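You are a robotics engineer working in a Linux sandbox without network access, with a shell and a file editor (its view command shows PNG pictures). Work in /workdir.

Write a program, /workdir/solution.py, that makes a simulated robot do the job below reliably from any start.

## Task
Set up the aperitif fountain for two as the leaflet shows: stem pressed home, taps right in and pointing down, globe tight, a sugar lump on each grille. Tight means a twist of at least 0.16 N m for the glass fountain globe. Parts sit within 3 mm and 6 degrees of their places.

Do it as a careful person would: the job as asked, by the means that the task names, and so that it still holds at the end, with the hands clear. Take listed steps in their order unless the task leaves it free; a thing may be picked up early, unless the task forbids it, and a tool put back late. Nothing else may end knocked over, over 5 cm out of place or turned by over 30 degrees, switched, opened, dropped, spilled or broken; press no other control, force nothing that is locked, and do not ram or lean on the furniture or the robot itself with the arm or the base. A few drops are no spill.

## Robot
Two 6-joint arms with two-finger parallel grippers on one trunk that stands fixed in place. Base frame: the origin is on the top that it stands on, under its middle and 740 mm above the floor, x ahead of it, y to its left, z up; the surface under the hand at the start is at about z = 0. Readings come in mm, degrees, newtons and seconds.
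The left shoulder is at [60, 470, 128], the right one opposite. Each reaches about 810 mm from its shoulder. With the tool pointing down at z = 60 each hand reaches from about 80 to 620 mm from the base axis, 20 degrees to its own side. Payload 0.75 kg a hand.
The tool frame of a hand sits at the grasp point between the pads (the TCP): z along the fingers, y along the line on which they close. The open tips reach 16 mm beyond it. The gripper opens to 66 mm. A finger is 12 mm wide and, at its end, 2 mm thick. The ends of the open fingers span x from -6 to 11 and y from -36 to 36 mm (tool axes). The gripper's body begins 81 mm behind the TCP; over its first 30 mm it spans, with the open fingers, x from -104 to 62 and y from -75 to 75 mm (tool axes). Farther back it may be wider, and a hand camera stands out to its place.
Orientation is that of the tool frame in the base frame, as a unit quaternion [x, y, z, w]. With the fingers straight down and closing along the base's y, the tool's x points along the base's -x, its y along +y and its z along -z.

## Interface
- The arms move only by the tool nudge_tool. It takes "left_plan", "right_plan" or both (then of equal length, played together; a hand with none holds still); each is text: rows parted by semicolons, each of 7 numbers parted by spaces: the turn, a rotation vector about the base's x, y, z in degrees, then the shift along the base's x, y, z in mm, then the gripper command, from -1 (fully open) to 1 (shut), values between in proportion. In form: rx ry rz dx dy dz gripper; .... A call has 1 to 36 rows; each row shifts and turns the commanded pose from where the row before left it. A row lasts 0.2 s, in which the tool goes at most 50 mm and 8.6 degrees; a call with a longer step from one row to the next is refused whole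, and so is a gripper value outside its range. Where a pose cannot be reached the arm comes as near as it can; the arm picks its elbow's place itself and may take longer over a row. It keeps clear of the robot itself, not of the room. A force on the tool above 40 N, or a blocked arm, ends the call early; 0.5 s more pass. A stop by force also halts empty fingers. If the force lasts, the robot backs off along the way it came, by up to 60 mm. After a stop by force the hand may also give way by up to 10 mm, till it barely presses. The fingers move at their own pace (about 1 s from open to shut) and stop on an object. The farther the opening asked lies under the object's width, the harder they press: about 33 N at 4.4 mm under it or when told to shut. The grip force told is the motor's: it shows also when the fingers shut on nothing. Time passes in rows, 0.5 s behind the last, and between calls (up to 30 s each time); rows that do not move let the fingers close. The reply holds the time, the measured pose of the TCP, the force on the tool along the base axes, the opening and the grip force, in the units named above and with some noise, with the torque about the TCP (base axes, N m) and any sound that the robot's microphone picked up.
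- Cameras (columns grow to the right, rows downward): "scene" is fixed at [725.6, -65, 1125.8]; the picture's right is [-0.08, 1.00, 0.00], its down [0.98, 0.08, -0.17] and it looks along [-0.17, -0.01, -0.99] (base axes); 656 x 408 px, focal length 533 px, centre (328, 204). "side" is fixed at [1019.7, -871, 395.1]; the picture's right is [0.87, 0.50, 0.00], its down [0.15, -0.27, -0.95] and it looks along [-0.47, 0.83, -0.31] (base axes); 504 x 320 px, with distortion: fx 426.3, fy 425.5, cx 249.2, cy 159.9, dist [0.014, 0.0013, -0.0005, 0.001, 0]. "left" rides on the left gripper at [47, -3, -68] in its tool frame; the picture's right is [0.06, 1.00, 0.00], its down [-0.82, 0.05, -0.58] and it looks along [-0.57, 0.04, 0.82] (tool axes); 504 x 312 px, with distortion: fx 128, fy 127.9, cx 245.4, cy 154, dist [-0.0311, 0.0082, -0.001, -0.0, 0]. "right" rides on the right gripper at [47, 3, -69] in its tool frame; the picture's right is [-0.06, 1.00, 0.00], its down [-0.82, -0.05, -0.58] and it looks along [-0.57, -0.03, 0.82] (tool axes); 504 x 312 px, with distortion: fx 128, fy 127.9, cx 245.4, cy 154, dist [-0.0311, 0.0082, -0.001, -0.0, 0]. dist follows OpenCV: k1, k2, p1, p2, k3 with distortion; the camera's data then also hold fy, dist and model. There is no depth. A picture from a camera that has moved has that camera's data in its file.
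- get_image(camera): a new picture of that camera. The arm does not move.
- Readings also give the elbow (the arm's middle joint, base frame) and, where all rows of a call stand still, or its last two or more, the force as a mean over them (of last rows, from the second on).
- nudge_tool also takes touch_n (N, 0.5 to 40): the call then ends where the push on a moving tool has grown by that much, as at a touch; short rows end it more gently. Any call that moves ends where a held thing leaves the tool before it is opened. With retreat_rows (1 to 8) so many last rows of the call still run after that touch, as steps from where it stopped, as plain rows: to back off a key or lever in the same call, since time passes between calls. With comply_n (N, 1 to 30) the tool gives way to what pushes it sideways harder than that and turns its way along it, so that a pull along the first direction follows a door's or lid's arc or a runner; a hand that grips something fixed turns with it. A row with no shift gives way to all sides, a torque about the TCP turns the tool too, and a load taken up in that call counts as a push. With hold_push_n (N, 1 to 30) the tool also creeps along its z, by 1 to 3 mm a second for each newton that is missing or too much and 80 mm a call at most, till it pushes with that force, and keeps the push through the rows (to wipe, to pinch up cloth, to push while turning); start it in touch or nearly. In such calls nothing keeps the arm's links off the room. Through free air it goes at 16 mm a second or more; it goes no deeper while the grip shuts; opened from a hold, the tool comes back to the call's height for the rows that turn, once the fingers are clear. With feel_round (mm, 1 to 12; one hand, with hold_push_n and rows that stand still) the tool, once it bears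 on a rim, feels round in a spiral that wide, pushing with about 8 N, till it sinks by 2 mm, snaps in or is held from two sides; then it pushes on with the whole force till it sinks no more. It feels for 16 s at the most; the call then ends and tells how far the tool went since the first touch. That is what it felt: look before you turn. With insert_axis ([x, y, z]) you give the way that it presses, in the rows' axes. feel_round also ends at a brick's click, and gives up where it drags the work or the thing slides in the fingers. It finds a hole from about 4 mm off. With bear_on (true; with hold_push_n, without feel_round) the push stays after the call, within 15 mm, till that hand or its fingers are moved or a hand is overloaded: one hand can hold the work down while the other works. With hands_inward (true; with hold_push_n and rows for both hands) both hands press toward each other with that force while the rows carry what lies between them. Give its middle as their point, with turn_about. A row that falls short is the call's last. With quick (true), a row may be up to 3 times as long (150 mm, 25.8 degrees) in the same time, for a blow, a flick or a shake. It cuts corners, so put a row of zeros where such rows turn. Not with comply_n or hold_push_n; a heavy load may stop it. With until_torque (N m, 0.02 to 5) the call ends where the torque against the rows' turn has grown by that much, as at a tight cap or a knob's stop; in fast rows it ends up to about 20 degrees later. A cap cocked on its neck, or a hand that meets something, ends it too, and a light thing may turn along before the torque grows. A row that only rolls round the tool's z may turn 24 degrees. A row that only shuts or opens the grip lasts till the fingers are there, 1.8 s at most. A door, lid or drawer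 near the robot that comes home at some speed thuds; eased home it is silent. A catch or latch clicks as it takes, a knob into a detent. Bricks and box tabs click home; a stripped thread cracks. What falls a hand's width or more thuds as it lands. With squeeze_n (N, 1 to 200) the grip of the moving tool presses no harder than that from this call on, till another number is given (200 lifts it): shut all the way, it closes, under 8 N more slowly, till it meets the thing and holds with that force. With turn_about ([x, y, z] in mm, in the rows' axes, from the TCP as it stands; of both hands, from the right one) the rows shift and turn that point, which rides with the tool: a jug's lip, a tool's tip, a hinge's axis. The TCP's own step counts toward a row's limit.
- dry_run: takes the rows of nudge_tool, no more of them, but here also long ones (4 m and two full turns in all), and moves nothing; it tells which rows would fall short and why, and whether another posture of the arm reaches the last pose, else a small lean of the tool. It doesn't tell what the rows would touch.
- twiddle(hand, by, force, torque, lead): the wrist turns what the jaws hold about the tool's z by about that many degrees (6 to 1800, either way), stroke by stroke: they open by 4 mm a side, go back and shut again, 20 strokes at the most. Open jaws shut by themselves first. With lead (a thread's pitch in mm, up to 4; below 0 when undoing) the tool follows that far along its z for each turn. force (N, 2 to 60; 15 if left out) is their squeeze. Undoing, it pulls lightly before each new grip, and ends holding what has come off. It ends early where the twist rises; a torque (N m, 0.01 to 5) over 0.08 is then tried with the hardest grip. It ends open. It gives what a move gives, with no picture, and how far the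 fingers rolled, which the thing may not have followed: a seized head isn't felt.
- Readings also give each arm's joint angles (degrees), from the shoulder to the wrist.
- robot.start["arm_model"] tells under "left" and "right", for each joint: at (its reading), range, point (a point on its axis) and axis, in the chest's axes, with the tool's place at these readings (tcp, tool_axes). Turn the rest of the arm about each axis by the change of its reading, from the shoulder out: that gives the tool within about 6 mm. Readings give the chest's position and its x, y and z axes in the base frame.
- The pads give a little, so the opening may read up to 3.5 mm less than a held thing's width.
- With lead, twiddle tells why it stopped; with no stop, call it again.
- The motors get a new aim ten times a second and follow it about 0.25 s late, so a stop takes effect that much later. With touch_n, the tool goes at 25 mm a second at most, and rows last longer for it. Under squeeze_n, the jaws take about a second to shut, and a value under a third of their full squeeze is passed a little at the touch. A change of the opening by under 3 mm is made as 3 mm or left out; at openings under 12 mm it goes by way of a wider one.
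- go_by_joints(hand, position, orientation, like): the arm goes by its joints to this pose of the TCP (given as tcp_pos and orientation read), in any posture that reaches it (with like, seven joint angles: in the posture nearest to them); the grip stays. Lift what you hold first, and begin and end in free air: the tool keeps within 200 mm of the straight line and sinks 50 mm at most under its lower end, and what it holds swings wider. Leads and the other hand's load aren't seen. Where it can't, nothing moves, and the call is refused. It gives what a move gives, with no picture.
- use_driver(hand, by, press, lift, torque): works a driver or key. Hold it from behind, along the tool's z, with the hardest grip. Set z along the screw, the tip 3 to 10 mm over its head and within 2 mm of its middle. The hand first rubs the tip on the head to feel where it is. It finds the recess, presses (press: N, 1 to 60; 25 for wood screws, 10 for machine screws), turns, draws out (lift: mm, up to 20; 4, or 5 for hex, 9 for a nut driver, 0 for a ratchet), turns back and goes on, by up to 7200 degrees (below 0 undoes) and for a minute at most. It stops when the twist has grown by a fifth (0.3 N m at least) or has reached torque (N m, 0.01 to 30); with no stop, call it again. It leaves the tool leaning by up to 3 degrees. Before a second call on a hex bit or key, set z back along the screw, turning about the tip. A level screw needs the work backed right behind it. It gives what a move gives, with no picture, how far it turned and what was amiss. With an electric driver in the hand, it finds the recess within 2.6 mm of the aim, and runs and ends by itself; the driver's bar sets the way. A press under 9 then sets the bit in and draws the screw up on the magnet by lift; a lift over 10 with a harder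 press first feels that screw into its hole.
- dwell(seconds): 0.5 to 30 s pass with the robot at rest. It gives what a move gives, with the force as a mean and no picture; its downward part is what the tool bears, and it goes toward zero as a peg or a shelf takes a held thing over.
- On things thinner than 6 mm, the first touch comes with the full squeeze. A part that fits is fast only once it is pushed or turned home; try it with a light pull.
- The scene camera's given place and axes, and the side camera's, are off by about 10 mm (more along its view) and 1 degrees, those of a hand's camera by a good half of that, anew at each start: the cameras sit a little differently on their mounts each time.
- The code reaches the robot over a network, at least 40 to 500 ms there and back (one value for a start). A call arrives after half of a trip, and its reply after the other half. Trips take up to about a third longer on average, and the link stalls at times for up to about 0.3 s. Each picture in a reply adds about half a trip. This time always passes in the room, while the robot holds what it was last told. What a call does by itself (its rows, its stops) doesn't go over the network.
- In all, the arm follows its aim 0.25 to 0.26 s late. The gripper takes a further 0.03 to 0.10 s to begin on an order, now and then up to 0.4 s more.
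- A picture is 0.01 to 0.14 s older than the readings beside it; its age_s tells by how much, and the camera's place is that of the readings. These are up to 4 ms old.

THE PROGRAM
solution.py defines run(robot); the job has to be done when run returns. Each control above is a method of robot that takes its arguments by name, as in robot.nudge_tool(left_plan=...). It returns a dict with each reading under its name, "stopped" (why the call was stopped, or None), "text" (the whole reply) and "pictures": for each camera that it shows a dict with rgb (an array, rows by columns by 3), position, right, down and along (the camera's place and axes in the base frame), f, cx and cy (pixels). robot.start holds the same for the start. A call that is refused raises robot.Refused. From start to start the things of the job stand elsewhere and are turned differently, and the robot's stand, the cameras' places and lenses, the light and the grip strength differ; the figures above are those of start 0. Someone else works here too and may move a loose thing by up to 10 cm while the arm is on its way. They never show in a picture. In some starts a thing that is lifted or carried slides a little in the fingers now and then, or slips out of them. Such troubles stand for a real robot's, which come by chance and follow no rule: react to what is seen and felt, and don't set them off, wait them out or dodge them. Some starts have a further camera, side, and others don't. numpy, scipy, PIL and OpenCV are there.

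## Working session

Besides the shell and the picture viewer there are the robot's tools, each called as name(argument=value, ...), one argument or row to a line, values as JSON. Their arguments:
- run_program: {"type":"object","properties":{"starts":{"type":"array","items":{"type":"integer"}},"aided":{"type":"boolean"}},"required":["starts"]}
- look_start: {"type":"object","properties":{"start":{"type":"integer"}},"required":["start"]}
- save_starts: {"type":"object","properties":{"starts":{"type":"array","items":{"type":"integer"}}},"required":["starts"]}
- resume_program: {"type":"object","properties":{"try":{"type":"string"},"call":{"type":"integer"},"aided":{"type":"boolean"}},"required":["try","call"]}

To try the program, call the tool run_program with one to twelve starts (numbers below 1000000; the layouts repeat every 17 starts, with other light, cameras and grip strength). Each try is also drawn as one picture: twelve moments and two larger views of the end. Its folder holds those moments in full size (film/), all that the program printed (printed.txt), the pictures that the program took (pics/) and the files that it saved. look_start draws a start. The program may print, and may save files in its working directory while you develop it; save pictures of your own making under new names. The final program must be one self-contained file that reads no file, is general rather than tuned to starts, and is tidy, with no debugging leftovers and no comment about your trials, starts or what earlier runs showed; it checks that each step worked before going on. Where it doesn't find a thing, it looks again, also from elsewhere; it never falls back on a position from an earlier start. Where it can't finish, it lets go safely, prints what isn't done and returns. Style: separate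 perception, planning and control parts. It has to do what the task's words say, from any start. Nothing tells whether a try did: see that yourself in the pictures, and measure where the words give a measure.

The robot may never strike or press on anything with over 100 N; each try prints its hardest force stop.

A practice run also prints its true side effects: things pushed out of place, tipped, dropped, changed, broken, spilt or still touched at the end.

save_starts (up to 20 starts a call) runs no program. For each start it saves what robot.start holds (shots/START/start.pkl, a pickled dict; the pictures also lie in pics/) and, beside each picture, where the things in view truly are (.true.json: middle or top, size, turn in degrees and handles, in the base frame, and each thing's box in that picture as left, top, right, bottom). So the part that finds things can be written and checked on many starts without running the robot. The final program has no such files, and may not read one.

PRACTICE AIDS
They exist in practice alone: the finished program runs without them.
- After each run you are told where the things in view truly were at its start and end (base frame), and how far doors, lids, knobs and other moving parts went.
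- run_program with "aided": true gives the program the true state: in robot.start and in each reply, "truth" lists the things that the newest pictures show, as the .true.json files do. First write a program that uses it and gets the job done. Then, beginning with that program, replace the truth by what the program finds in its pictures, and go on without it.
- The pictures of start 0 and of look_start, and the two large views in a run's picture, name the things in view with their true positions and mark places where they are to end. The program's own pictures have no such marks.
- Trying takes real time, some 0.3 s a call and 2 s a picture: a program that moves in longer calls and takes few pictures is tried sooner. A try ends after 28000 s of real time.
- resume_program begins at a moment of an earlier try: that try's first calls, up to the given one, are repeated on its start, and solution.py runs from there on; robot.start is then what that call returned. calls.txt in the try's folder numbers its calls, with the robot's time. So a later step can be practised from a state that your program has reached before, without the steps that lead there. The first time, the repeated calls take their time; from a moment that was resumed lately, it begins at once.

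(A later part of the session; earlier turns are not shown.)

```bash
cd /workdir && cat src/08_room.py
```

```text
ROUGHLY_FLAT = [30, 30, 0.1, 0.05, 0.05, 2]     # how unsure the first pose of a thing is that lies flat on the table


class Room:
    """What is known of the hands, the cameras and the things on the table."""

    def __init__(self, start):
        self.belief = Belief()
        self.tools = {side: Tool(self.belief, Arm(start, side)) for side in SIDES}
        self.cameras = {"scene": Frame(self.belief, camera_pose(start["pictures"]["scene"]), [10, 10, 16, 1, 1, 1])}
        for side, tool in self.tools.items():
            mount = inverse(read_tcp(start, side)) @ camera_pose(start["pictures"][side])
            self.cameras[side] = Frame(self.belief, mount, [6, 6, 6, 0.5, 0.5, 0.5], tool)
        self.jaws = Body(self.belief, Kind("finger", FINGERS[1], "dark"), np.eye(4), np.zeros(6))
        self.bodies, self.clutter, self.front = [], [], None
        self.suspect = []       # balls round spots where something may lie that has not been made out
        self.failed_grips = []  # poses of a TCP in which the fingers did not get hold
        self.read(start)

    def read(self, reply):
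        for side, tool in self.tools.items():
            joints, tcp = np.delete(reply[side + "_joint angles"], 2), read_tcp(reply, side)
            finer = tool.parent.arm.nearest(tcp, joints)
            if np.abs(finer - joints).max() < 0.25:
                joints = (joints + finer) / 2
            tool.read(joints, tcp, reply[side + "_finger_gap"])

    def add(self, kind, pose, sigma):
        self.bodies.append(Body(self.belief, kind, pose, sigma))
        return self.bodies[-1]

    def arm_as_balls(self, side, at_tool):
        linkage = self.tools[side].parent
        centres, radii, _ = arm_balls(linkage.arm, linkage.joints + linkage.offsets, at_tool)
        return Balls(apply(linkage.stand, centres), radii), np.eye(4)

    def blockers(self, camera, but=None):
        """All that may hide something from a camera."""
        found = [(body.shape, body.pose()) for body in self.bodies if body is not but and body.known and not body.shape.glassy]
        for side, tool in self.tools.items():
            found += tool.fingers() + ([] if side == camera else [self.arm_as_balls(side, GRIPPER_BALLS)])
        return found

    def exposure(self, picture, body):
        """The share of a body's edges in a picture that nothing hides."""
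        seen, whole = (Edges(picture, body.shape, body.pose(), blockers).count for blockers in (self.blockers(picture.camera, body), []))
        return seen / max(whole, 1)

    def calibrate_mount(self, picture):
        """Finds where a hand's camera sits, from the dark fingers in its picture."""
        tool, camera = self.tools[picture.camera], self.cameras[picture.camera]
        dark = 1 / (1 + np.exp((picture.rgb.max(2) - 85) / 10))
        for size, spreads in ((4, (8, 8, 5, 5, 3, 3, 2, 2)), (1.6, (3, 3, 2, 2))):
            picture.pose = camera.pose()
            seen = [(Edges(picture, shape, pose, spacing=5), pose) for shape, pose in tool.fingers()]
            points = np.vstack([apply(pose, edges.local[edges.contours]) for edges, pose in seen])
            normals = np.vstack([edges.normals[edges.contours] for edges, _ in seen])

            def score(samples, spread):
                pixels = picture.project(points - size * samples[:, None])
                inner, outer = (sample(blurred(dark, spread), pixels + normals * spread * s) for s in (-1.2, 1.2))
                return (inner - outer).mean(1)

            camera.reset(tool, shift(size * cross_entropy(score, 3, spreads)) @ picture.pose, [1.5] * 3 + [0.45] * 3)
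        matches = []
        for shape, pose in tool.fingers() * 2:
            self.jaws.shape = shape
            self.jaws.reset(tool, pose, [0.15] * 3 + [0.1] * 3)
            matches.append(sight(self.jaws, camera, picture, []) or 0)
        return min(matches[2:]) > self.jaws.kind.least_match

    def see(self, picture, bodies=None):
        """Learns from a picture, beginning with the largest things in it."""
        camera = self.cameras[picture.camera]
        picture.pose = camera.pose()

        def looming(body):
            return picture.focal[0] * body.shape.radius / norm(body.middle() - place(picture.pose))

        for body in sorted(bodies or self.bodies, key=lambda b: (b.kind not in FLAT, -looming(b))):
            body.match = None
            if body.known and body.kind is not LEAFLET and looming(body) > (9 if body.inspected else 13):
                body.match = sight(body, camera, picture, self.blockers(picture.camera, body))
            picture.matches[body] = body.match or 0

    def lay(self, body, pose, sigma):
        """Notes that a thing lies on the table, where it is known as well as the nearest board is."""
        body.reset(self.landmark(place(pose)), pose, sigma, shift(apply(pose, body.shape.middle)))
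        body.known = True

    def landmark(self, point):
        """The nearest board, or else the fixed camera."""
        return min(self.of_kind(*BOARDS), key=lambda board: norm(board.middle() - point), default=self.cameras["scene"])

    def under(self, point):
        """The spot on the ground under a point."""
        return point * [1, 1, 0] + Z * self.ground(point)

    def has_room(self, kind, pose):
        """Whether a thing can be at a pose without reaching into another that has been made out."""
        points = apply(pose, kind.balls[:, :3])
        return all(body.shape.clearance(apply(inverse(body.pose()), points)).min() > -6
                   for body in self.bodies if body.known and (body.inspected or body.kind is LEAFLET))

    def held_by(self, side):
        return next((body for body in self.bodies if body.parent is self.tools[side]), None)

    def of_kind(self, *kinds):
        return [body for body in self.bodies if body.kind in kinds]

    def ground(self, points):
        """The height of the plinth, a board or the table under points."""
        heights = np.zeros(np.shape(points)[:-1])
        for body in self.of_kind(*FLAT):
            half, top = ((125, 60), SLAB) if body.kind is PLINTH else ((145, 135), BOARD_TOP)
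            heights[np.all(np.abs(apply(inverse(body.pose()), points)[..., :2]) < half, -1)] = top
        return heights


class Finder:
    """Seeks things all over the table in one picture, leaving out what is accounted for."""

    def __init__(self, room, picture):
        self.room, self.picture = room, picture
        picture.pose = room.cameras[picture.camera].pose()
        arms = [room.arm_as_balls(side, gripper_balls(tool.gap)) for side, tool in room.tools.items() if side != picture.camera]
        self.hidden = picture.covered(arms, 9) | picture.covered(sum((tool.fingers() for tool in room.tools.values()), []), 4)
        self.views = [(picture, room.blockers(picture.camera))]

    def evidence(self, hue, hidden=-0.6, grounds=BOARDS):
        known = [(body.shape, body.pose()) for body in self.room.bodies if body.known and body.kind not in grounds]
        taken = self.picture.covered(known + self.room.clutter, 2)
        return np.where(self.hidden, hidden, np.where(taken, -0.6, 2 * hue - 1))

    def table_front(self):
        """How far ahead the table reaches."""
        plain = from_above(self.picture, 1 - 2 * np.minimum(2 * self.picture.standout, 1), 0)[:, 40:-40].mean(1)
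        return GRID[np.cumsum(plain * (GRID[:, 0, 0] > 450)).argmax(), 0, 0]

    def table_cells(self):
        return (GRID[..., 0] > 190) & (GRID[..., 0] < self.room.front + 10)

    def on_the_table(self, pose):
        """The pose flat on the table that looks like a given one."""
        return frame(self.picture.on_plane(self.picture.project(place(pose)), 0), Z, pose[:3, 0])

    def flat_things(self, kinds, count):
        """The kinds and poses of large flat things that look alike at first sight, as they do when turned round."""
        found = []
        for score, pose in likely_poses(kinds[0], self.picture, self.evidence(self.picture.hues[kinds[0].colour], 0), self.table_cells()):
            if score > 0.6 and len(found) < count:
                fits = [(kind, *polish(kind, polish(kind, pose @ turn(Z, angle), self.views)[0], self.views))
                        for kind in kinds for angle in range(0, 360, 90)]
                kind, pose, *_ = max(fits, key=lambda fit: fit[-1])
                found.append((kind, self.on_the_table(pose)))
        return found

    def moved(self, body):
        """The pose of a flat thing that may have been pushed over the table by a hand's width."""
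        blockers = [blocker for blocker in self.views[0][1] if norm(place(blocker[1]) - body.middle()) > 200]
        poses = body.pose() @ turn(Z, np.arange(-30, 31, 3))
        return self.on_the_table(best_fit(body.kind, poses, shifts_within(108, 4), [(self.picture, blockers)], 3)[0])

    def leaflet(self):
        """The pose of the leaflet, which stands between the arms and faces the work."""
        between_the_arms = (GRID[..., 0] < 330) & (np.abs(GRID[..., 1]) < 330)
        facing = [pose for pose in lying_poses(LEAFLET, 2) if pose[0, 0] > 0.8]
        evidence = self.evidence(self.picture.hues["pale"], 0)
        found = likely_poses(LEAFLET, self.picture, evidence, between_the_arms, facing, [200, 0, 130] - place(self.picture.pose))
        if not found:
            return None
        pose = best_fit(LEAFLET, found[0][1] @ turn(Z, np.arange(-16, 17)), shifts_within(39, 3), self.views, 1, FIRM)[0]
        return self.on_the_table(polish(LEAFLET, pose, self.views)[0])

    def clutter(self):
        """Balls over all that is too large to be a part."""
        unknown = (from_above(self.picture, self.evidence(self.picture.standout), 40) > 0) & (GRID[..., 0] < self.room.front - 40)
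        cores = cv2.erode((unknown & self.table_cells()).astype(np.uint8), disc(62 / CELL), borderValue=0)
        spots = GRID[::8, ::8][(unknown & (cv2.dilate(cores, disc(100 / CELL)) > 0))[::8, ::8]]
        return [(Balls(np.vstack([spots + 25 * Z, spots + 70 * Z]), np.full(2 * len(spots), 28)), np.eye(4))] if len(spots) else []

    def part(self, kind, shunned=(), near=None):
        """The likeliest pose of a part, away from spots where it was sought in vain; None if none is likely."""
        allowed, line = self.table_cells(), self.picture.pose[:3, 2] if self.picture.camera == "scene" else -Z
        for spot in shunned:
            allowed &= norm((GRID - spot)[..., :2]) > 22
        if near is not None:
            allowed &= norm((GRID - near)[..., :2]) < 70 + kind.shape.radius
            line = near - place(self.picture.pose)
        hue, grounds = self.picture.hues[kind.colour], BOARDS
        if kind.colour != "pale" and (shunned or near is not None):
            plinth = self.picture.covered([(body.shape, body.pose()) for body in self.room.of_kind(PLINTH)], 2)
            hue, grounds = np.where(plinth, ramp(hue, 0.7, 1), hue), FLAT
        likely = likely_poses(kind, self.picture, self.evidence(hue, grounds=grounds), allowed, line=line)
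        best = (0, None)
        for score, pose in likely:
            if score > max(0.3, likely[0][0] - 0.15):
                pose, _, merit = fit_lying(kind, self.room.under(apply(pose, kind.shape.middle)), self.views, 3)
                best = max(best, ((score + merit / 2) * self.room.has_room(kind, pose), pose), key=lambda found: found[0])
        return best[1]
```

```bash
cd /workdir && cat src/12_job.py
```

```text
class Scout:
    """Brings the cameras to where they show what has to be known."""

    PARTS = (GRILLE, GRILLE, STEM, GLOBE, TAP, TAP, GLASS, GLASS, LUMP, LUMP, KEY, KEY)     # the plainest first
    GUESSED = [3, 3, 4, 8, 8, 8]

    def __init__(self, robot):
        self.robot = robot
        self.room = Room(robot.start)
        self.hands = {}
        self.hands.update((side, Hand(robot, self.room, side, self.hands)) for side in SIDES)
        self.plinth, self.parts, self.seats = None, [], []

    def photograph(self, camera):
        return Picture(camera, self.robot.get_image(camera=camera)["pictures"][camera])

    def look(self, camera, bodies=None):
        picture = self.photograph(camera)
        self.room.see(picture, bodies)
        return picture

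    def park(self, *sides):
        """Parks some arms. If one gets stuck, the other makes room for it, unless it holds something."""
        for hand, other in ((self.hands[side], self.hands[OTHER[side]]) for side in sides):
            try:
                hand.park()
            except Trouble:
                if not other.opening:
                    raise
                other.park()
                hand.park()

    def view(self, side, point, reach, earlier=(), **options):
        """Brings a hand's camera to see a point; gives its line of sight."""
        posture, line = plan_view(self.room, side, point, reach, earlier, **options)
        if posture is None:
            raise Trouble(f"the {side} camera finds no place to look from")
        self.hands[side].travel(posture)
        return line

    def outlooks(self):
        """Pictures of the whole table: from the fixed camera, then from above one area after the other."""
        self.park(*SIDES)
        yield self.look("scene")
        for x, y in itertools.product((560, 370), (330, -330, 110, -110)):
            side = SIDES[int(y < 0)]
            self.park(OTHER[side])
            self.view(side, np.array([x, y, 0.0]), 230)
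            yield self.look(side)

    def loose(self, kind=None):
        """The parts that are not in a seat."""
        seated = [seat.part for seat in self.seats]
        return [part for part in self.parts if part not in seated and kind in (None, part.kind)]

    def survey(self):
        """Moves the arms out of the view, and finds all that lies on the table."""
        room = self.room
        for hand in self.hands.values():
            hand.command_directly(Hand.PARKED)
        for side in SIDES:
            if not any(room.calibrate_mount(self.photograph(side)) for _ in range(3)):
                raise Trouble(f"the {side} camera does not show its fingers")
        picture = self.photograph("scene")
        finder = Finder(room, picture)
        room.front = finder.table_front()
        for kind, pose in finder.flat_things(BOARDS, 2):
            room.add(kind, pose, ROUGHLY_FLAT)
        self.plinth = room.add(PLINTH, np.eye(4), ROUGHLY_FLAT)
        self.find_plinth(itertools.chain([picture], self.outlooks()))
        for side in SIDES:
            self.look(side)
        finder = Finder(room, picture)
        leaflet = finder.leaflet()
        if leaflet is not None:
            room.add(LEAFLET, leaflet, np.zeros(6))
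        room.clutter = finder.clutter()
        self.parts = [room.add(kind, np.eye(4), np.zeros(6)) for kind in self.PARTS]
        self.guess_parts(picture)

    def find_plinth(self, pictures):
        """Finds the plinth in one of some pictures: anywhere while it is bare, else near where it was."""
        plinth, former, laden = self.plinth, self.plinth.pose(), any(seat.part for seat in self.seats)
        for picture in pictures:
            plinth.known = False
            finder = Finder(self.room, picture)
            for pose in [finder.moved(plinth)] if laden else [pose for _, pose in finder.flat_things([PLINTH], 1)]:
                plinth.reset(None, pose, [6, 6, *ROUGHLY_FLAT[2:]] if laden else ROUGHLY_FLAT)
                plinth.known = True
                self.room.see(picture)
                if picture.matches[plinth] > 0.45 and picture.frames(plinth) > 0.8:
                    return
                plinth.reset(None, former, ROUGHLY_FLAT)
            plinth.known = laden
        raise Trouble("the plinth is nowhere to be seen")

    def guess_parts(self, picture, first=None, shunned=()):
        """Assigns the parts that have not been seen from close by to what a picture shows."""
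        unsure = sorted((part for part in self.loose() if not part.inspected), key=lambda part: part is not first)
        for part in unsure:
            part.known = False
        finder = Finder(self.room, picture)
        for part in unsure:
            pose = finder.part(part.kind, shunned if part is first else ())
            if pose is not None:
                self.room.lay(part, pose, self.GUESSED)

    def fit(self, part, views, tumbled=False):
        """Fits a part that lies about where it is believed to be; tells whether it is there."""
        part.known = False
        views = [(picture, [b for b in blockers if b[0] is not part.shape]) for picture, blockers in views]
        spot, size = self.room.under(part.middle()), part.shape.radius
        step = spot[2] - self.room.ground(spot + circle(size, 12)).min()
        pose, match, _ = fit_lying(part.kind, spot, views, 12 if size > 25 else 21, tumbled, max(step, 0))
        part.inspected = match > part.kind.least_match and tinge(part.kind, pose, views) > 0.4 and self.room.has_room(part.kind, pose)
        part.known = True
        if part.inspected:
            self.room.lay(part, pose, [1.5] * 3 + [3] * 3)
            self.room.see(views[-1][0], [part])
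            part.inspected = part.match is None or part.match > 0.7 * part.kind.least_match
        return part.inspected

    def inspect(self, part):
        """Looks at a part from close by and from two sides; gives the pictures."""
        room, side, size = self.room, SIDES[int(part.middle()[1] < 0)], part.shape.radius
        landmark, lines, taken = room.landmark(part.middle()), [Z] * part.shape.glassy, []
        self.park(OTHER[side])
        part.known = False
        room.suspect.append((Balls(room.under(part.middle())[None], np.array([min(2 * size, 110)])), np.eye(4)))
        for _ in range(2):
            lines.append(self.view(side, part.middle(), 80 + 1.1 * size, lines, but=part))
            picture = self.look(side)
            taken.append((picture, inverse(landmark.pose()) @ picture.pose, room.blockers(side)))
        for picture, pose, _ in taken:
            picture.pose = landmark.pose() @ pose
        views = [(picture, blockers) for picture, _, blockers in taken]
        if self.fit(part, views, tumbled=True):
            for other in (other for other in self.loose() if other.known and not other.inspected):
                near = norm(other.middle() - part.middle()) < 40 + size + other.shape.radius
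                if near and max(picture.frames(other) * room.exposure(picture, other) for picture, _ in views) > 0.65:
                    self.fit(other, views)
                    other.inspected = False
        return taken[0][0]

    def locate(self, part):
        """Makes sure of where a loose part is, and seeks it all over the table if it is not where it was."""
        outlooks, shunned = self.outlooks(), []
        for _ in range(16):
            if part.known:
                close_up, spot = self.inspect(part), part.middle()
                if part.inspected:
                    return self.room.suspect.clear()
                shunned.append(spot)
                part.known = False
                pose = Finder(self.room, close_up).part(part.kind, shunned[:-1], spot) if len(shunned) % 2 else None
            else:
                picture = next(outlooks, None)
                if picture is None:
                    break
                if picture.camera == "scene":
                    self.guess_parts(picture, part, shunned)
                pose = None if part.known else Finder(self.room, picture).part(part.kind, shunned)
            if pose is not None:
                self.room.lay(part, pose, self.GUESSED)
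        raise Trouble(f"a {part.kind.name} is nowhere to be seen")


class Worker(Scout):
    """Takes, carries and fits single things."""

    PECKS = [np.zeros(3), np.zeros(3), *circle(1.2, 5)[[0, 2, 4, 1, 3]], *circle(2.4, 8)[[0, 3, 6, 1, 4, 7, 2, 5]]]

    def grasp(self, part, transfer):
        """Shuts a hand on a part."""
        hand = self.hands[transfer.side]

        def behind(back):
            return part.pose() @ transfer.alike @ transfer.grip @ shift(-back * Z)

        def make_sure():
            part.loosen([0.7] * 3 + [0.5] * 3, shift(part.middle()))
            self.look(hand.side)
            fountain = [self.plinth] + [seat.part for seat in self.seats if seat.part]
            return part.seen() or part in fountain[1:] and any(body.seen() for body in fountain)

        self.park(OTHER[hand.side])
        self.room.failed_grips.append(behind(0))    # till it has worked
        hand.opening = transfer.opening
        hand.travel(behind(BACK_OFF))
        if not make_sure():
            raise Trouble(f"the {part.kind.name} is not where it was")
        hand.glide(behind(18))
        if make_sure():
            hand.settle(behind(18), 1.3, transfer.middle, np.diag([1, 1, 0.3]) @ inverse(behind(0))[:3, :3])
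            hand.glide(behind(0), 6)
            miss = hand.settle(behind(0), 1.5, transfer.middle, tries=3)
            if 3 < miss < 6:    # a finger may rest on the ground
                hand.set_jaws(transfer.width + 5)
                miss = hand.settle(behind(0), 1.5, transfer.middle, tries=2)
            if miss < 4:
                hand.set_jaws(0, FITS[part.kind].squeeze)
                if abs(hand.tool.gap + 1 - transfer.width) < 3.5:
                    self.room.failed_grips.pop()
                    return hand
        hand.set_jaws(transfer.opening)
        hand.back_off()
        raise Trouble(f"the fingers did not get hold of the {part.kind.name} as planned")

    def take(self, part, transfer):
        """Shuts a hand on a part, which the pads line up and which then goes with them."""
        hand = self.grasp(part, transfer)
        pinch, planned = hand.tool.pose() @ shift(transfer.middle), transfer.grip @ shift(transfer.middle)
        hand.pinch, hand.roll, hand.match = transfer.middle, transfer.roll, part.kind.least_match + 0.2
        self.hold(hand, part, slid(pinch @ inverse(planned), part.pose() @ transfer.alike, pinch, hand.roll))
        return hand

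    def hold(self, hand, part, pose):
        """Notes that a part has newly come to lie in a hand."""
        part.reset(hand.tool, pose, [0.3, 0.4, 0.3, 1.4, 1, 1.4], hand.pads())
        self.allow_slip(hand, part, 1.2)

    def allow_slip(self, hand, part, share):
        """Allows for a part's sliding, turning and rolling between the pads."""
        part.loosen(share * np.array([1, 0.1, 1, 0.5, 2, 0.5]), hand.pads())
        if hand.roll.any():
            part.loosen([0, 0, 0, 0, 0, 2 * share ** 2], frame(place(hand.pads()), part.pose()[:3, :3] @ hand.roll, hand.pads()[:3, 1]))

    def lift(self, part, transfer):
        hand = self.take(part, transfer)
        hand.weight = FITS[part.kind].weight
        hand.glide(shift(transfer.lift) @ hand.tool.pose(), 14, free=False)
        self.check_hold(hand, part, most_turn=180)
        return hand

    def check_hold(self, hand, part, across=False, most_turn=14):
        """Sees how a part lies in the fingers, where it may have slid; gives the pictures.

        How far it is from the hand's own camera is best told by the other hand's, which looks across.
        """
        if hand.tool.gap < 3:
            raise Trouble(f"the {part.kind.name} slipped out of the fingers")
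        self.allow_slip(hand, part, 1)
        before, pictures = part.local, [self.look(hand.side)]
        if across:
            line = part.middle() - place(pictures[0].pose)
            part.loosen([0, 0, 50 / part.shape.radius, 0, 0, 0], frame(place(hand.pads()), line, hand.pads()[:3, 1]))
            pictures.append(self.look(OTHER[hand.side]))
        if not all(picture.shows(part) for picture in pictures) or pictures[0].matches[part] < hand.match - 0.12:
            self.refit_held(hand, part, pictures)
        hand.match = pictures[0].matches[part] if pictures[0].shows(part) else hand.match
        if distance(part.local, before)[1] > most_turn:
            raise Trouble(f"the {part.kind.name} has turned in the fingers")
        return pictures

    def refit_held(self, hand, part, pictures):
        """Seeks a part all over the pads, unless it is hidden, and takes the new fit if it is clearly the better one."""
        for picture in pictures:
            picture.pose = self.room.cameras[picture.camera].pose()
        if max(self.room.exposure(picture, part) for picture in pictures) < 0.55:
            return
        views = [(picture, self.room.blockers(picture.camera, part)) for picture in pictures]
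        pose, match, merit = fit_held(part, hand.pads(), hand.roll, views)
        pose = slid(part.pose(), pose, hand.pads(), hand.roll)
        turned = distance(pose, part.pose())[1]
        margin = 0.06 + (turned / 60 if FITS[part.kind].loose else min(turned / 150, 8 / part.shape.radius))
        if match > part.kind.least_match and merit > polish(part.kind, part.pose(), views, STILL)[2] + margin:
            self.hold(hand, part, pose)
            for picture in pictures:
                self.room.see(picture, [part])

    def let_go(self, hand, part, host):
        hand.weight = 0
        hand.relax()
        part.reset(host, part.pose(), [1] * 3 + [2] * 3, shift(part.middle()))
        hand.set_jaws(opening_for(hand.tool.gap + 1, False))
        self.make_way(hand)
        hand.back_off()

    def make_way(self, hand, turns=np.eye(4)[None]):
        """Parks the other arm if a hand would draw near to it, as it goes through some turns and backs off."""
        space = Space(self.room, hand.side, self.room.bodies)
        poses = (turns @ hand.tool.pose())[:, None] @ shift(-np.outer([0, BACK_OFF / 2, BACK_OFF], Z))
        now, *later = space.slack(space.postures(poses), Tool.OPEN).flat
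        if min(later) <= min(now, 8):
            self.park(OTHER[hand.side])

    def put_down(self, hand, part, goal=None):
        """Lays a held part down: in a pose, or else on any free spot."""
        if goal is None:
            goal, alike = plan_laying_down(self.room, hand.side, part)
            if goal is None:
                raise Trouble(f"there is no room for the {part.kind.name}")
            self.hold(hand, part, part.pose() @ alike)
        hand.travel(shift(25 * Z) @ goal @ inverse(part.local), 30)
        self.check_hold(hand, part)
        hand.glide(shift(7 * Z) @ goal @ inverse(part.local), 6)
        hand.press(shift(-6 * Z) @ goal @ inverse(part.local), Z, hand.pinch, 1.5)
< truncated lines 300-428 >
...ff()
        self.look(hand.side)

    def stroke(self, hand, seat, start, sweep, limits):
        """Turns a hand clockwise about a seat, till the twist passes the limit of a piece of the way or the grip slips.

        Gives the twists that were read, and the postures that lead back.
        """
        arc = hand.postures(seat.turns(sweep, 3) @ start)
        twists, gap = [], hand.tool.gap
        for first in range(1, len(arc) - 2, 3):
            hand.follow(arc[first:first + 3], 18, free=False)
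            twists.append(hand.reply[hand.side + "_ft_torque"][2])
            if hand.tool.gap < gap - 2.5 or len(twists) > 1 and np.all(twists[-2:] > limits[len(twists) - 2:len(twists)]):
                break
        hand.relax()
        return np.array(twists), arc[3 * len(twists)::-1]

    def start_thread(self, hand, seat):
        """Gives the globe its first turn, as far as the hand that brought it can go."""
        space, turns = Space(self.room, hand.side, alone=True), seat.turns(45, 9)
        joints = space.postures(turns @ hand.tool.pose())
        smooth = np.abs(np.diff(joints, axis=0, prepend=joints[:1])).max(1) < 27
        turns = turns[:np.cumprod(smooth & (space.slack(joints, Tool.OPEN) > 4)).sum()]
        if len(turns) > 1:
            self.make_way(hand, turns)
            hand.push = -2 * Z
            self.stroke(hand, seat, hand.tool.pose(), 9 * (len(turns) - 1), np.full(len(turns), np.inf))

    def screw(self, globe, seat):
        """Turns the globe down its stud, stroke by stroke, till it resists with more than the twist asked for.

        The first stroke is made with open fingers, to learn what the joints' friction adds to the twist.
        The grip is light, so that the fountain does not rock, and the other hand's camera watches the plinth.
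        """
        at, choices = seat.pose() @ shift(3 * Z), grips(GLOBE)
        plans = {side: plan_stroke(Space(self.room, side, [globe], alone=True), at, choices.poses, 0 * Z, 120, choices.costs) for side in SIDES}
        side = max(SIDES, key=lambda side: plans[side][1])
        hand, (grip, sweep) = self.hands[side], plans[side]
        if sweep < 27:
            raise Trouble("no hand can turn the globe")
        self.park(OTHER[side])
        hand.opening = Tool.OPEN
        hand.travel(at @ grip @ shift(-BACK_OFF * Z))
        self.room.suspect.append(Space(self.room, side).swept(seat.turns(sweep, 12) @ at @ grip))
        with contextlib.suppress(Trouble):
            self.view(OTHER[side], apply(at, 10 * Z), 150, [Z], keep_off=22, but=globe)
        self.room.suspect.clear()
        self.look(OTHER[side])
        free, shown, turned, stiff = [], [], 0, 0
        while True:
            globe.loosen([0.2, 0.2, 1, 0.2, 0.2, 0])
            self.look(side)
            seat.unscrewed = np.clip(seat.height(globe), 0.1, FITS[GLOBE].thread)
            start = seat.pose() @ shift(Z * seat.height(globe)) @ grip
            hand.glide(start, 25)
            if hand.settle(start, 1.5) > 6:
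                raise Trouble("the fingers do not get round the globe")
            if free:
                hand.set_jaws(0, 13 + max(0, turned - 1250) / 40)
                if abs(hand.tool.gap + 1 - choices.widths[0]) > 3.5:
                    raise Trouble("the fingers did not get hold of the globe")
            limits = np.quantile(free, 0.3, 0) + TIGHT if free else np.full(sweep // 9, np.inf)
            twists, way_back = self.stroke(hand, seat, start, sweep, limits)
            hand.set_jaws(Tool.OPEN)
            turned += 9 * len(twists) * bool(free)
            excess = (twists - limits[:len(twists)])[-2:]
            stiff = stiff + 1 if np.sum(excess > 0) == 2 else 0
            tight = stiff > (0 if seat.unscrewed < 2 or turned > 1000 else 2)
            if self.plinth_moved(OTHER[side], shown, 5 if excess.max() > -TIGHT / 2 else 1.5) or tight or turned > 2200:
                break
            free += [twists] * (len(twists) == len(limits))
            hand.follow(way_back, 30)
        self.make_way(hand)
        hand.back_off()
        if not tight:
            raise Trouble("the globe did not get tight")

    def plinth_moved(self, camera, shown, doubt):
        """Whether the plinth has left its place, which is in some doubt; shown lists how well a camera has shown it there."""
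        before = self.plinth.pose()
        self.plinth.loosen([doubt, doubt, 0, 0, 0, doubt])
        shown.append(self.look(camera).matches[self.plinth])
        return shown[-1] < 0.65 * shown[0] or distance(self.plinth.pose(), before)[0] > 5


class Job(Worker):
    """Does the steps of the leaflet in their order, checks each, and mends what goes wrong."""

    MOST_STEPS, MOST_MENDINGS, MOST_DRAGS = 64, 4, 4

    def __init__(self, robot):
        super().__init__(robot)
        self.plinth_placed = self.reviewed = False
        self.drags = 0

    def prepare(self):
        self.survey()
        for kind, host, places in STEPS:
            self.seats += [Seat(kind, body, local, FITS[kind].thread) for body in self.room.of_kind(host) for local in places]

    def place_plinth(self):
        self.drags += 1
        transfer = plan_plinth(self.room, self.plinth) if self.drags <= self.MOST_DRAGS else None
        if transfer:
            self.drag(transfer)
            if (self.plinth.match or 0) < 0.55:
                self.recover()
        self.plinth_placed = not transfer

    def choose(self, seats):
        """The part that is to go next toward one of the open seats of a step, that seat, and the transfer."""
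        parts = self.loose(seats[0].kind)
        for part in parts:
            if not part.inspected:
                self.locate(part)
        return plan_pairing(self.room, parts, seats)

    def fill(self, part, seat, transfer):
        """Takes a part to a seat, or lays it down where that is easier next time."""
        part.inspected = False
        if not transfer.side:
            raise Trouble(f"no hand can take the {part.kind.name} to its place")
        if transfer.detour:
            return self.put_down(self.lift(part, transfer), part, transfer.goal)
        hand = self.lift(part, transfer)
        seat.part, seat.snapped, seat.unscrewed = None, False, FITS[part.kind].thread
        if not self.bring(hand, part, seat, transfer.cost + 5):
            return self.put_down(hand, part)
        self.insert(hand, part, seat)
        if FITS[part.kind].thread:
            self.start_thread(hand, seat)
        self.leave(hand, part, seat)

    def leave(self, hand, part, seat):
        """Lets go of a part in its seat, and checks how it sits."""
        seat.part, part.inspected = part, True
        self.let_go(hand, part, seat.host)
        self.confirm(seat)

    def confirm(self, seat):
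        """Checks from several sides how a part sits; the seat is done if it sits as it should."""
        part, fit, lines = seat.part, FITS[seat.kind], []
        lengthwise, tilt, spin = (0.3, 0.3, 1.2) if seat.snapped else (2.5 if fit.deep else 0.4, 1, 2.5)
        sigma = np.where([*fit.way, *fit.way], [lengthwise] * 3 + [spin] * 3, [fit.play] * 3 + [tilt] * 3)
        part.reset(seat.host, seat.pose() @ shift(fit.way * seat.unscrewed), sigma, seat.pose())
        sightings = 0
        for count, side in enumerate(SIDES * 2):
            if count > 1:
                lines.append(self.view(side, part.middle(), 100 + part.shape.radius, [Z, *lines], keep_off=22, but=part))
            sightings += self.look(side).shows(part)
            if sightings > 1 and seat.holds(part):
                break
        if not sightings:
            seat.part, part.known, part.inspected = None, False, False
        elif seat.kind is KEY:
            self.gauge_spin(part, seat)
        in_line = seat.kind is not KEY or seat.mendings > 1 or norm(self.off_line(seat)) < 2.3
        seat.done = bool(sightings) and seat.holds(part) and in_line and not seat.unscrewed

    def gauge_spin(self, key, seat):
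        """Sees from two or three slants how a key is turned, for it spins freely in its tap."""
        def spin(pose):
            return (heading((inverse(seat.pose()) @ pose)[:2, 0]) + 90) % 180 - 90

        spins = []
        for side, slant in itertools.product(SIDES if key.middle()[1] > 0 else SIDES[::-1], (33, 46, 0)):
            self.park(OTHER[side])
            self.view(side, key.middle(), 90, keep_off=18, but=key, wishes=apply(turn(seat.pose()[:3, 0], [slant, -slant]), -Z))
            views = [(self.look(side), self.room.blockers(side, key))]
            pose, match, _ = max((polish(KEY, key.pose() @ turn(Z, angle), views, SPUN) for angle in range(-90, 90, 6)), key=lambda fit: fit[2])
            if match > KEY.least_match + 0.08:
                spins.append(spin(pose))
            if len(spins) > 2 or len(spins) == 2 and np.ptp(spins) < 1.5:
                break
        if spins:
            key.reset(seat.host, key.pose() @ turn(Z, np.median(spins) - spin(key.pose())), [0.6] * 3 + [0.8] * 3)

    def review(self):
        """Looks over the fountain from both sides, and checks again the keys and each part that does not show in its place."""
        seats, pictures, lines = [seat for seat in self.seats if seat.done], [], [Z]
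        for seat in seats:
            play, spin = FITS[seat.kind].play, 3 * (seat.kind is LUMP)
            seat.part.loosen([1.2, 0, 0, 0, 0, 0] if seat.kind is TAP else [play, play, play / 3, play, play, spin], seat.pose())
        for side in SIDES:
            self.park(OTHER[side])
            lines.append(self.view(side, apply(self.plinth.pose(), 130 * Z), 170, lines, keep_off=30))
            pictures.append(self.look(side))
            if not any(pictures[-1].shows(body) for body in (self.plinth, seats[0].part)):
                raise Trouble("the fountain is not where it was")
        for seat in reversed(seats):
            if seat.kind is KEY or not (any(picture.shows(seat.part) for picture in pictures) and seat.holds(seat.part)):
                if not any(other.part and other.rests_on(seat) for other in self.seats):
                    self.confirm(seat)
        self.reviewed = True

    def mend(self, seat):
        """Goes on with a part that is in its seat but not home."""
        part, fit = seat.part, FITS[seat.kind]
        seat.mendings += 1
        if seat.mendings > 1:
            self.confirm(seat)
            if seat.done or not seat.part:
                return
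        if seat.mendings > self.MOST_MENDINGS:
            raise Trouble(f"the {part.kind.name} does not sit right")
        within = fit.deep and seat.height(part) < fit.inside and norm(seat.aside(part)) < 3
        if within and fit.thread:
            self.screw(part, seat)
            seat.unscrewed, seat.done = 0, True
            return
        way = seat.way() * (3 if within else fit.depth + 9)
        transfer = plan_either(self.room, part, seat.pose(), way, way, loose=False)
        if not transfer.side:
            raise Trouble(f"no hand can get at the {part.kind.name}")
        if not within:
            return self.fill(part, seat, transfer)
        hand = self.take(part, transfer)
        self.press_home(hand, part, seat)
        self.leave(hand, part, seat)

    def empty(self, hand):
        """Lays down what a hand holds, or notes where it may have fallen."""
        hand.relax()
        part = self.room.held_by(hand.side)
        if part is self.plinth:
            self.release_plinth(hand)
        elif part and hand.tool.gap < 3:
            self.room.lay(part, shift(self.room.under(part.middle())) @ lying_poses(part.kind, 360)[0], self.GUESSED)
            hand.weight, self.reviewed = 0, False
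            hand.set_jaws(opening_for(20))
        elif part:
            with contextlib.suppress(Trouble):
                self.park(OTHER[hand.side])
            seat = min((seat for seat in self.seats if seat.kind is part.kind), key=lambda seat: norm(seat.offset(part)))
            if seat.height(part) < FITS[part.kind].inside and norm(seat.aside(part)) < 3:
                return self.leave(hand, part, seat)
            if norm(seat.offset(part)) < norm(approach(seat)):
                hand.glide(shift(approach(seat) - seat.way() * seat.height(part)) @ hand.tool.pose(), 6, free=False)
            self.put_down(hand, part)
        elif hand.opening == 0:
            hand.set_jaws(Tool.OPEN)
            hand.back_off()

    def recover(self):
        """Empties the hands, takes them out of the way, and sees whether the plinth and the boards are where they were."""
        for hand in self.hands.values():
            self.empty(hand)
        self.park(*SIDES)
        for body in self.room.of_kind(*FLAT):
            body.loosen([3, 3, 0, 0, 0, 1.5])
        if self.look("scene").matches[self.plinth] < 0.5:
            self.find_plinth(self.outlooks())

    def advance(self):
        """Does the next thing that is to be done; tells whether there was any."""
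        undone = [seat for seat in self.seats if not seat.done]
        seats = [seat for seat in undone if seat.kind is undone[0].kind]
        begun = [seat for seat in seats if seat.part]
        if not self.plinth_placed:
            self.place_plinth()
        elif not self.reviewed and not begun and all(seat.kind is GLOBE for seat in seats):
            self.review()
        elif seats:
            self.reviewed = self.reviewed and seats[0].kind is GLOBE and not begun
            self.mend(begun[0]) if begun else self.fill(*self.choose(seats))
        else:
            return False
        return True

    def withdraw(self):
        """Leaves with empty hands: what cannot be laid on a free spot is lowered where it is."""
        for hand in self.hands.values():
            with contextlib.suppress(Trouble):
                self.empty(hand)
            part = self.room.held_by(hand.side)
            with contextlib.suppress(Trouble):
                if part:
                    hand.press(shift(-Z * apply(part.pose(), part.shape.hull)[:, 2].min()) @ hand.tool.pose(), Z, hand.pinch, 1.5, lead=8)
                    self.let_go(hand, part, None)
        for side in SIDES:
            with contextlib.suppress(Trouble):
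                self.park(side)

    def run(self):
        troubled = False
        for _ in range(self.MOST_STEPS):
            try:
                if not self.seats:
                    self.prepare()
                elif troubled:
                    self.recover()
                elif not self.advance():
                    break
                troubled = False
            except (Trouble, ValueError) as trouble:
                print(f"Trouble: {trouble}.")
                troubled = True
        self.withdraw()
        undone = [seat.kind.name for seat in self.seats if not seat.done] if self.seats else ["everything"]
        print("Not done: " + ", ".join(undone) + "." if undone else "The fountain is set up.")


def run(robot):
    Job(robot).run()
```

```bash
cd /workdir && sed -n 296,432p src/12_job.py
```

```text
        hand.travel(shift(25 * Z) @ goal @ inverse(part.local), 30)
        self.check_hold(hand, part)
        hand.glide(shift(7 * Z) @ goal @ inverse(part.local), 6)
        hand.press(shift(-6 * Z) @ goal @ inverse(part.local), Z, hand.pinch, 1.5)
        self.let_go(hand, part, self.room.landmark(part.middle()))
        part.inspected = False

    def bring(self, hand, part, seat, most_cost):
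        """Carries a part to before its seat, anew if it turns in the fingers; tells whether it can go in as it is held."""
        for _ in range(3):
            cost, _, alike = plan_leaving(self.room, hand.side, part, seat.pose()[None], approach(seat))
            if cost > most_cost:
                break
            if FITS[part.kind].thread:
                grip, sweep = plan_stroke(Space(self.room, hand.side, alone=True), seat.pose(), inverse(part.local)[None], approach(seat), 30)
                alike = inverse(grip @ part.local) if sweep else alike
            self.hold(hand, part, part.pose() @ alike)
            planned = part.local
            hand.travel(seat.holding(part, FITS[part.kind].depth + HOVER), 30)
            self.check_hold(hand, part, most_turn=180)
            if distance(part.local, planned)[1] < 7:
                return True
        return False

    def line_up(self, hand, part, seat, height, aside=0, tolerance=0.7, turning=True):
        """Brings the tip of a held part to some height before its place."""
        fit = FITS[part.kind]
        goal, tip, now = seat.holding(part, height, aside), apply(part.local, fit.tip), hand.tool.pose()
        weights = (np.eye(3) - 0.75 * np.outer(fit.way, fit.way)) @ inverse(seat.pose())[:3, :3]
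        hand.settle(goal if turning else shift(apply(goal, tip) - apply(now, tip)) @ now, tolerance, tip, weights, 5)

    def watch(self, hand, part, seat, lines):
        """Brings the other hand's camera to see the mouth of a seat across some earlier lines of sight."""
        fit = FITS[part.kind]
        mouth = apply(seat.pose(), fit.tip + fit.way * (fit.depth + 8))
        own = mouth - place(self.room.cameras[hand.side].pose())
        lines.append(self.view(OTHER[hand.side], mouth, 115, [seat.way(), (lines or [own])[-1]], keep_off=22, but=part))

    def measure(self, hand, part, seat, lines):
        """Sees a held part and the plinth with both hands' cameras, if need be from elsewhere."""
        for left in (2, 1, 0):
            pictures = self.check_hold(hand, part, across=True)
            missing = [body for body in (part, self.plinth) if not any(picture.shows(body) for picture in pictures)]
            if not missing:
                return
            if not left:
                raise Trouble(f"the {missing[0].kind.name} is not where it should be")
            self.watch(hand, part, seat, lines)

    def insert(self, hand, part, seat):
        """Tries places round the likeliest one till a part goes into its seat."""
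        fit, lines = FITS[part.kind], []
        hand.glide(seat.holding(part, fit.depth + 11))
        for count, peck in enumerate(apply(frame(np.zeros(3), fit.way, Y), self.PECKS)):
            if count % 4 == 0:
                self.watch(hand, part, seat, lines)
            if count == 0:
                self.measure(hand, part, seat, lines)
                self.line_up(hand, part, seat, fit.depth + 5, tolerance=1.2)
            self.measure(hand, part, seat, lines)
            self.line_up(hand, part, seat, fit.depth + 3, peck)
            hand.press(seat.holding(part, fit.inside - 1.5, peck), seat.way(), apply(part.local, fit.tip), fit.probe, lead=2)
            if seat.height(part) < fit.inside:
                if fit.loose:
                    self.centre(hand, part, seat, lines)
                else:
                    self.press_home(hand, part, seat)
                if fit.deep and not seat.snapped:
                    hand.relax()
                    self.measure(hand, part, seat, lines)
                if seat.snapped or seat.height(part) < fit.thread + 4 and norm(seat.aside(part)) < 5.5:
                    return
            hand.relax()
            hand.glide(seat.holding(part, fit.depth + 7), 4)
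            self.jolted(seat)
        raise Trouble(f"the {part.kind.name} does not go in")

    def centre(self, hand, part, seat, lines):
        """Holds a part that nothing guides just over the middle of its seat."""
        hand.relax()
        for _ in range(4):
            self.measure(hand, part, seat, lines)
            if norm(seat.aside(part)) < 0.7 and seat.height(part) < 2.5:
                break
            self.line_up(hand, part, seat, 1.2, tolerance=0.5, turning=False)

    def jolted(self, seat):
        """Allows for what a touch may have done to the plinth and to a tap in its socket."""
        self.plinth.loosen([0.5, 0.5, 0, 0, 0, 0.3])
        if seat.host.kind is TAP:
            seat.host.loosen([0.3] * 3 + [0.7] * 3, seat.host.pose())

    def off_line(self, seat):
        """Where a seat is from the upright plane along the plinth's middle, in its own axes."""
        in_plinth = inverse(self.plinth.pose()) @ seat.pose()
        return in_plinth[1, 3] * in_plinth[1, :3]

    def press_home(self, hand, part, seat):
        """Pushes a part to the end of its seat, and listens for its snap."""
        fit, aside = FITS[part.kind], seat.aside(part)
        if part.kind is KEY:    # it takes its tap along, which has some play, to over the middle of the glass
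            aside = aside * X - np.clip(self.off_line(seat), -2.5, 2.5)
            if norm(self.off_line(seat)) > 1.3:
                hand.relax()
                self.line_up(hand, part, seat, max(seat.height(part), 1), aside)
        hand.press(seat.holding(part, -fit.beyond, aside), seat.way(), apply(part.local, fit.tip), fit.force, lead=3)
        seat.snapped = fit.snaps and bool(hand.heard)
        self.jolted(seat)

    def drag(self, transfer):
        """Slides the plinth over the table by its socket or a ring, bearing some of its weight, till it twists in the fingers."""
        hand, plinth, force = self.take(self.plinth, transfer), self.plinth, 5
        hand.push_point, hand.weight = hand.pinch, FITS[PLINTH].weight
        for _ in range(12):
            before, rest = plinth.pose(), difference(transfer.goal, plinth.pose()) * [1, 1, 0, 0, 0, 1]
            size = max(norm(rest[:2]), 2 * abs(rest[5]))
            if size < 7 or hand.tool.gap > transfer.width + 4.5:
                break
            step = rest * min(1, 25 / size)
            hand.push = force * rest[:3] / size
            hand.glide(flattened(nudged(before, step)) @ inverse(plinth.local), 8, free=False)
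            plinth.loosen([1, 1, 1, 1, 1, 5], shift(place(hand.pads())))
            self.look(hand.side)
            force += 3 * (distance(plinth.pose(), before)[0] < 0.6 * norm(step[:2]))
        self.release_plinth(hand)

    def release_plinth(self, hand):
        hand.weight = 0
        hand.relax()
        hand.set_jaws(opening_for(hand.tool.gap))
        self.plinth.reset(None, flattened(self.plinth.pose()), [4, 4, 0.3, 0.1, 0.1, 5])
        self.look(hand.side)
        hand.back_off()
        self.look(hand.side)

    def stroke(self, hand, seat, start, sweep, limits):
        """Turns a hand clockwise about a seat, till the twist passes the limit of a piece of the way or the grip slips.
```

```bash
cd /workdir && cat dev.py | head -80; python3 - <<'E'
import cv2,numpy as np
ims=[cv2.imread(f'runs/047_start157/pics/{n}.png') for n in ('000_left','003_left','000_right','009_left')]
a=np.vstack([np.hstack(ims[:2]),np.hstack(ims[2:])])
cv2.imwrite('v/a.jpg',cv2.resize(a,None,fx=1.5,fy=1.5))
E
```

```text
import glob,pickle,sys,time,json,os
for _f in sorted(glob.glob('/workdir/src/[0-9][0-9]_*.py')): exec(compile(open(_f).read(),_f,'exec'))
np.set_printoptions(precision=2,suppress=True,linewidth=200)
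def load(p): return pickle.load(open(p,'rb'))
def start_of(s): return load(f'/workdir/shots/{s}/start.pkl')
def sheet(tiles,cols,fn='/workdir/v/a.jpg'):
    tiles=list(tiles)
    while len(tiles)%cols: tiles.append(tiles[0]*0)
    cv2.imwrite(fn,np.vstack([np.hstack(tiles[i:i+cols]) for i in range(0,len(tiles),cols)]),[1,88])
def zoom(P,uv,half,size,marks=(),gamma=0.85,label=''):
    size=np.broadcast_to(size,2); k=size[0]/(2*half); M=np.array([[k,0,size[0]/2-uv[0]*k],[0,k,size[1]/2-uv[1]*k]])
    im=cv2.warpAffine(P.rgb[...,::-1],M,tuple(int(s) for s in size),flags=cv2.INTER_CUBIC)
    im=np.ascontiguousarray((255*(np.clip(im,0,255)/255.)**gamma).astype(np.uint8))
    for pts,col in marks:
        for p in np.asarray(pts).reshape(-1,2)@M[:,:2].T+M[:,2]:
            if np.all(np.abs(p)<5000): cv2.circle(im,(int(p[0]*16),int(p[1]*16)),18,col,-1,cv2.LINE_AA,4)
    cv2.putText(im,str(label),(4,16),0,0.5,(0,0,255),1)
    return im
def tcp_read(r,h):
    T=shift(r[h+'_tcp_pos']); T[:3,:3]=Rotation.from_quat(r[h+'_orientation']).as_matrix(); return T
def load_common():
    g=globals(); src=open('/workdir/exp/common.py').read().replace("open('trace.txt','a').write(s+'\\n')","pass"); src=src[:src.index('_print=print')]
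    exec(compile(src,'common','exec'),g)
def snaps(run): return sorted(glob.glob(f'/workdir/runs/{run}/st/*.z'))
def snap(run,n): return unsnap(max(f for f in snaps(run) if int(f.split('/')[-1][:4])<=n))
```

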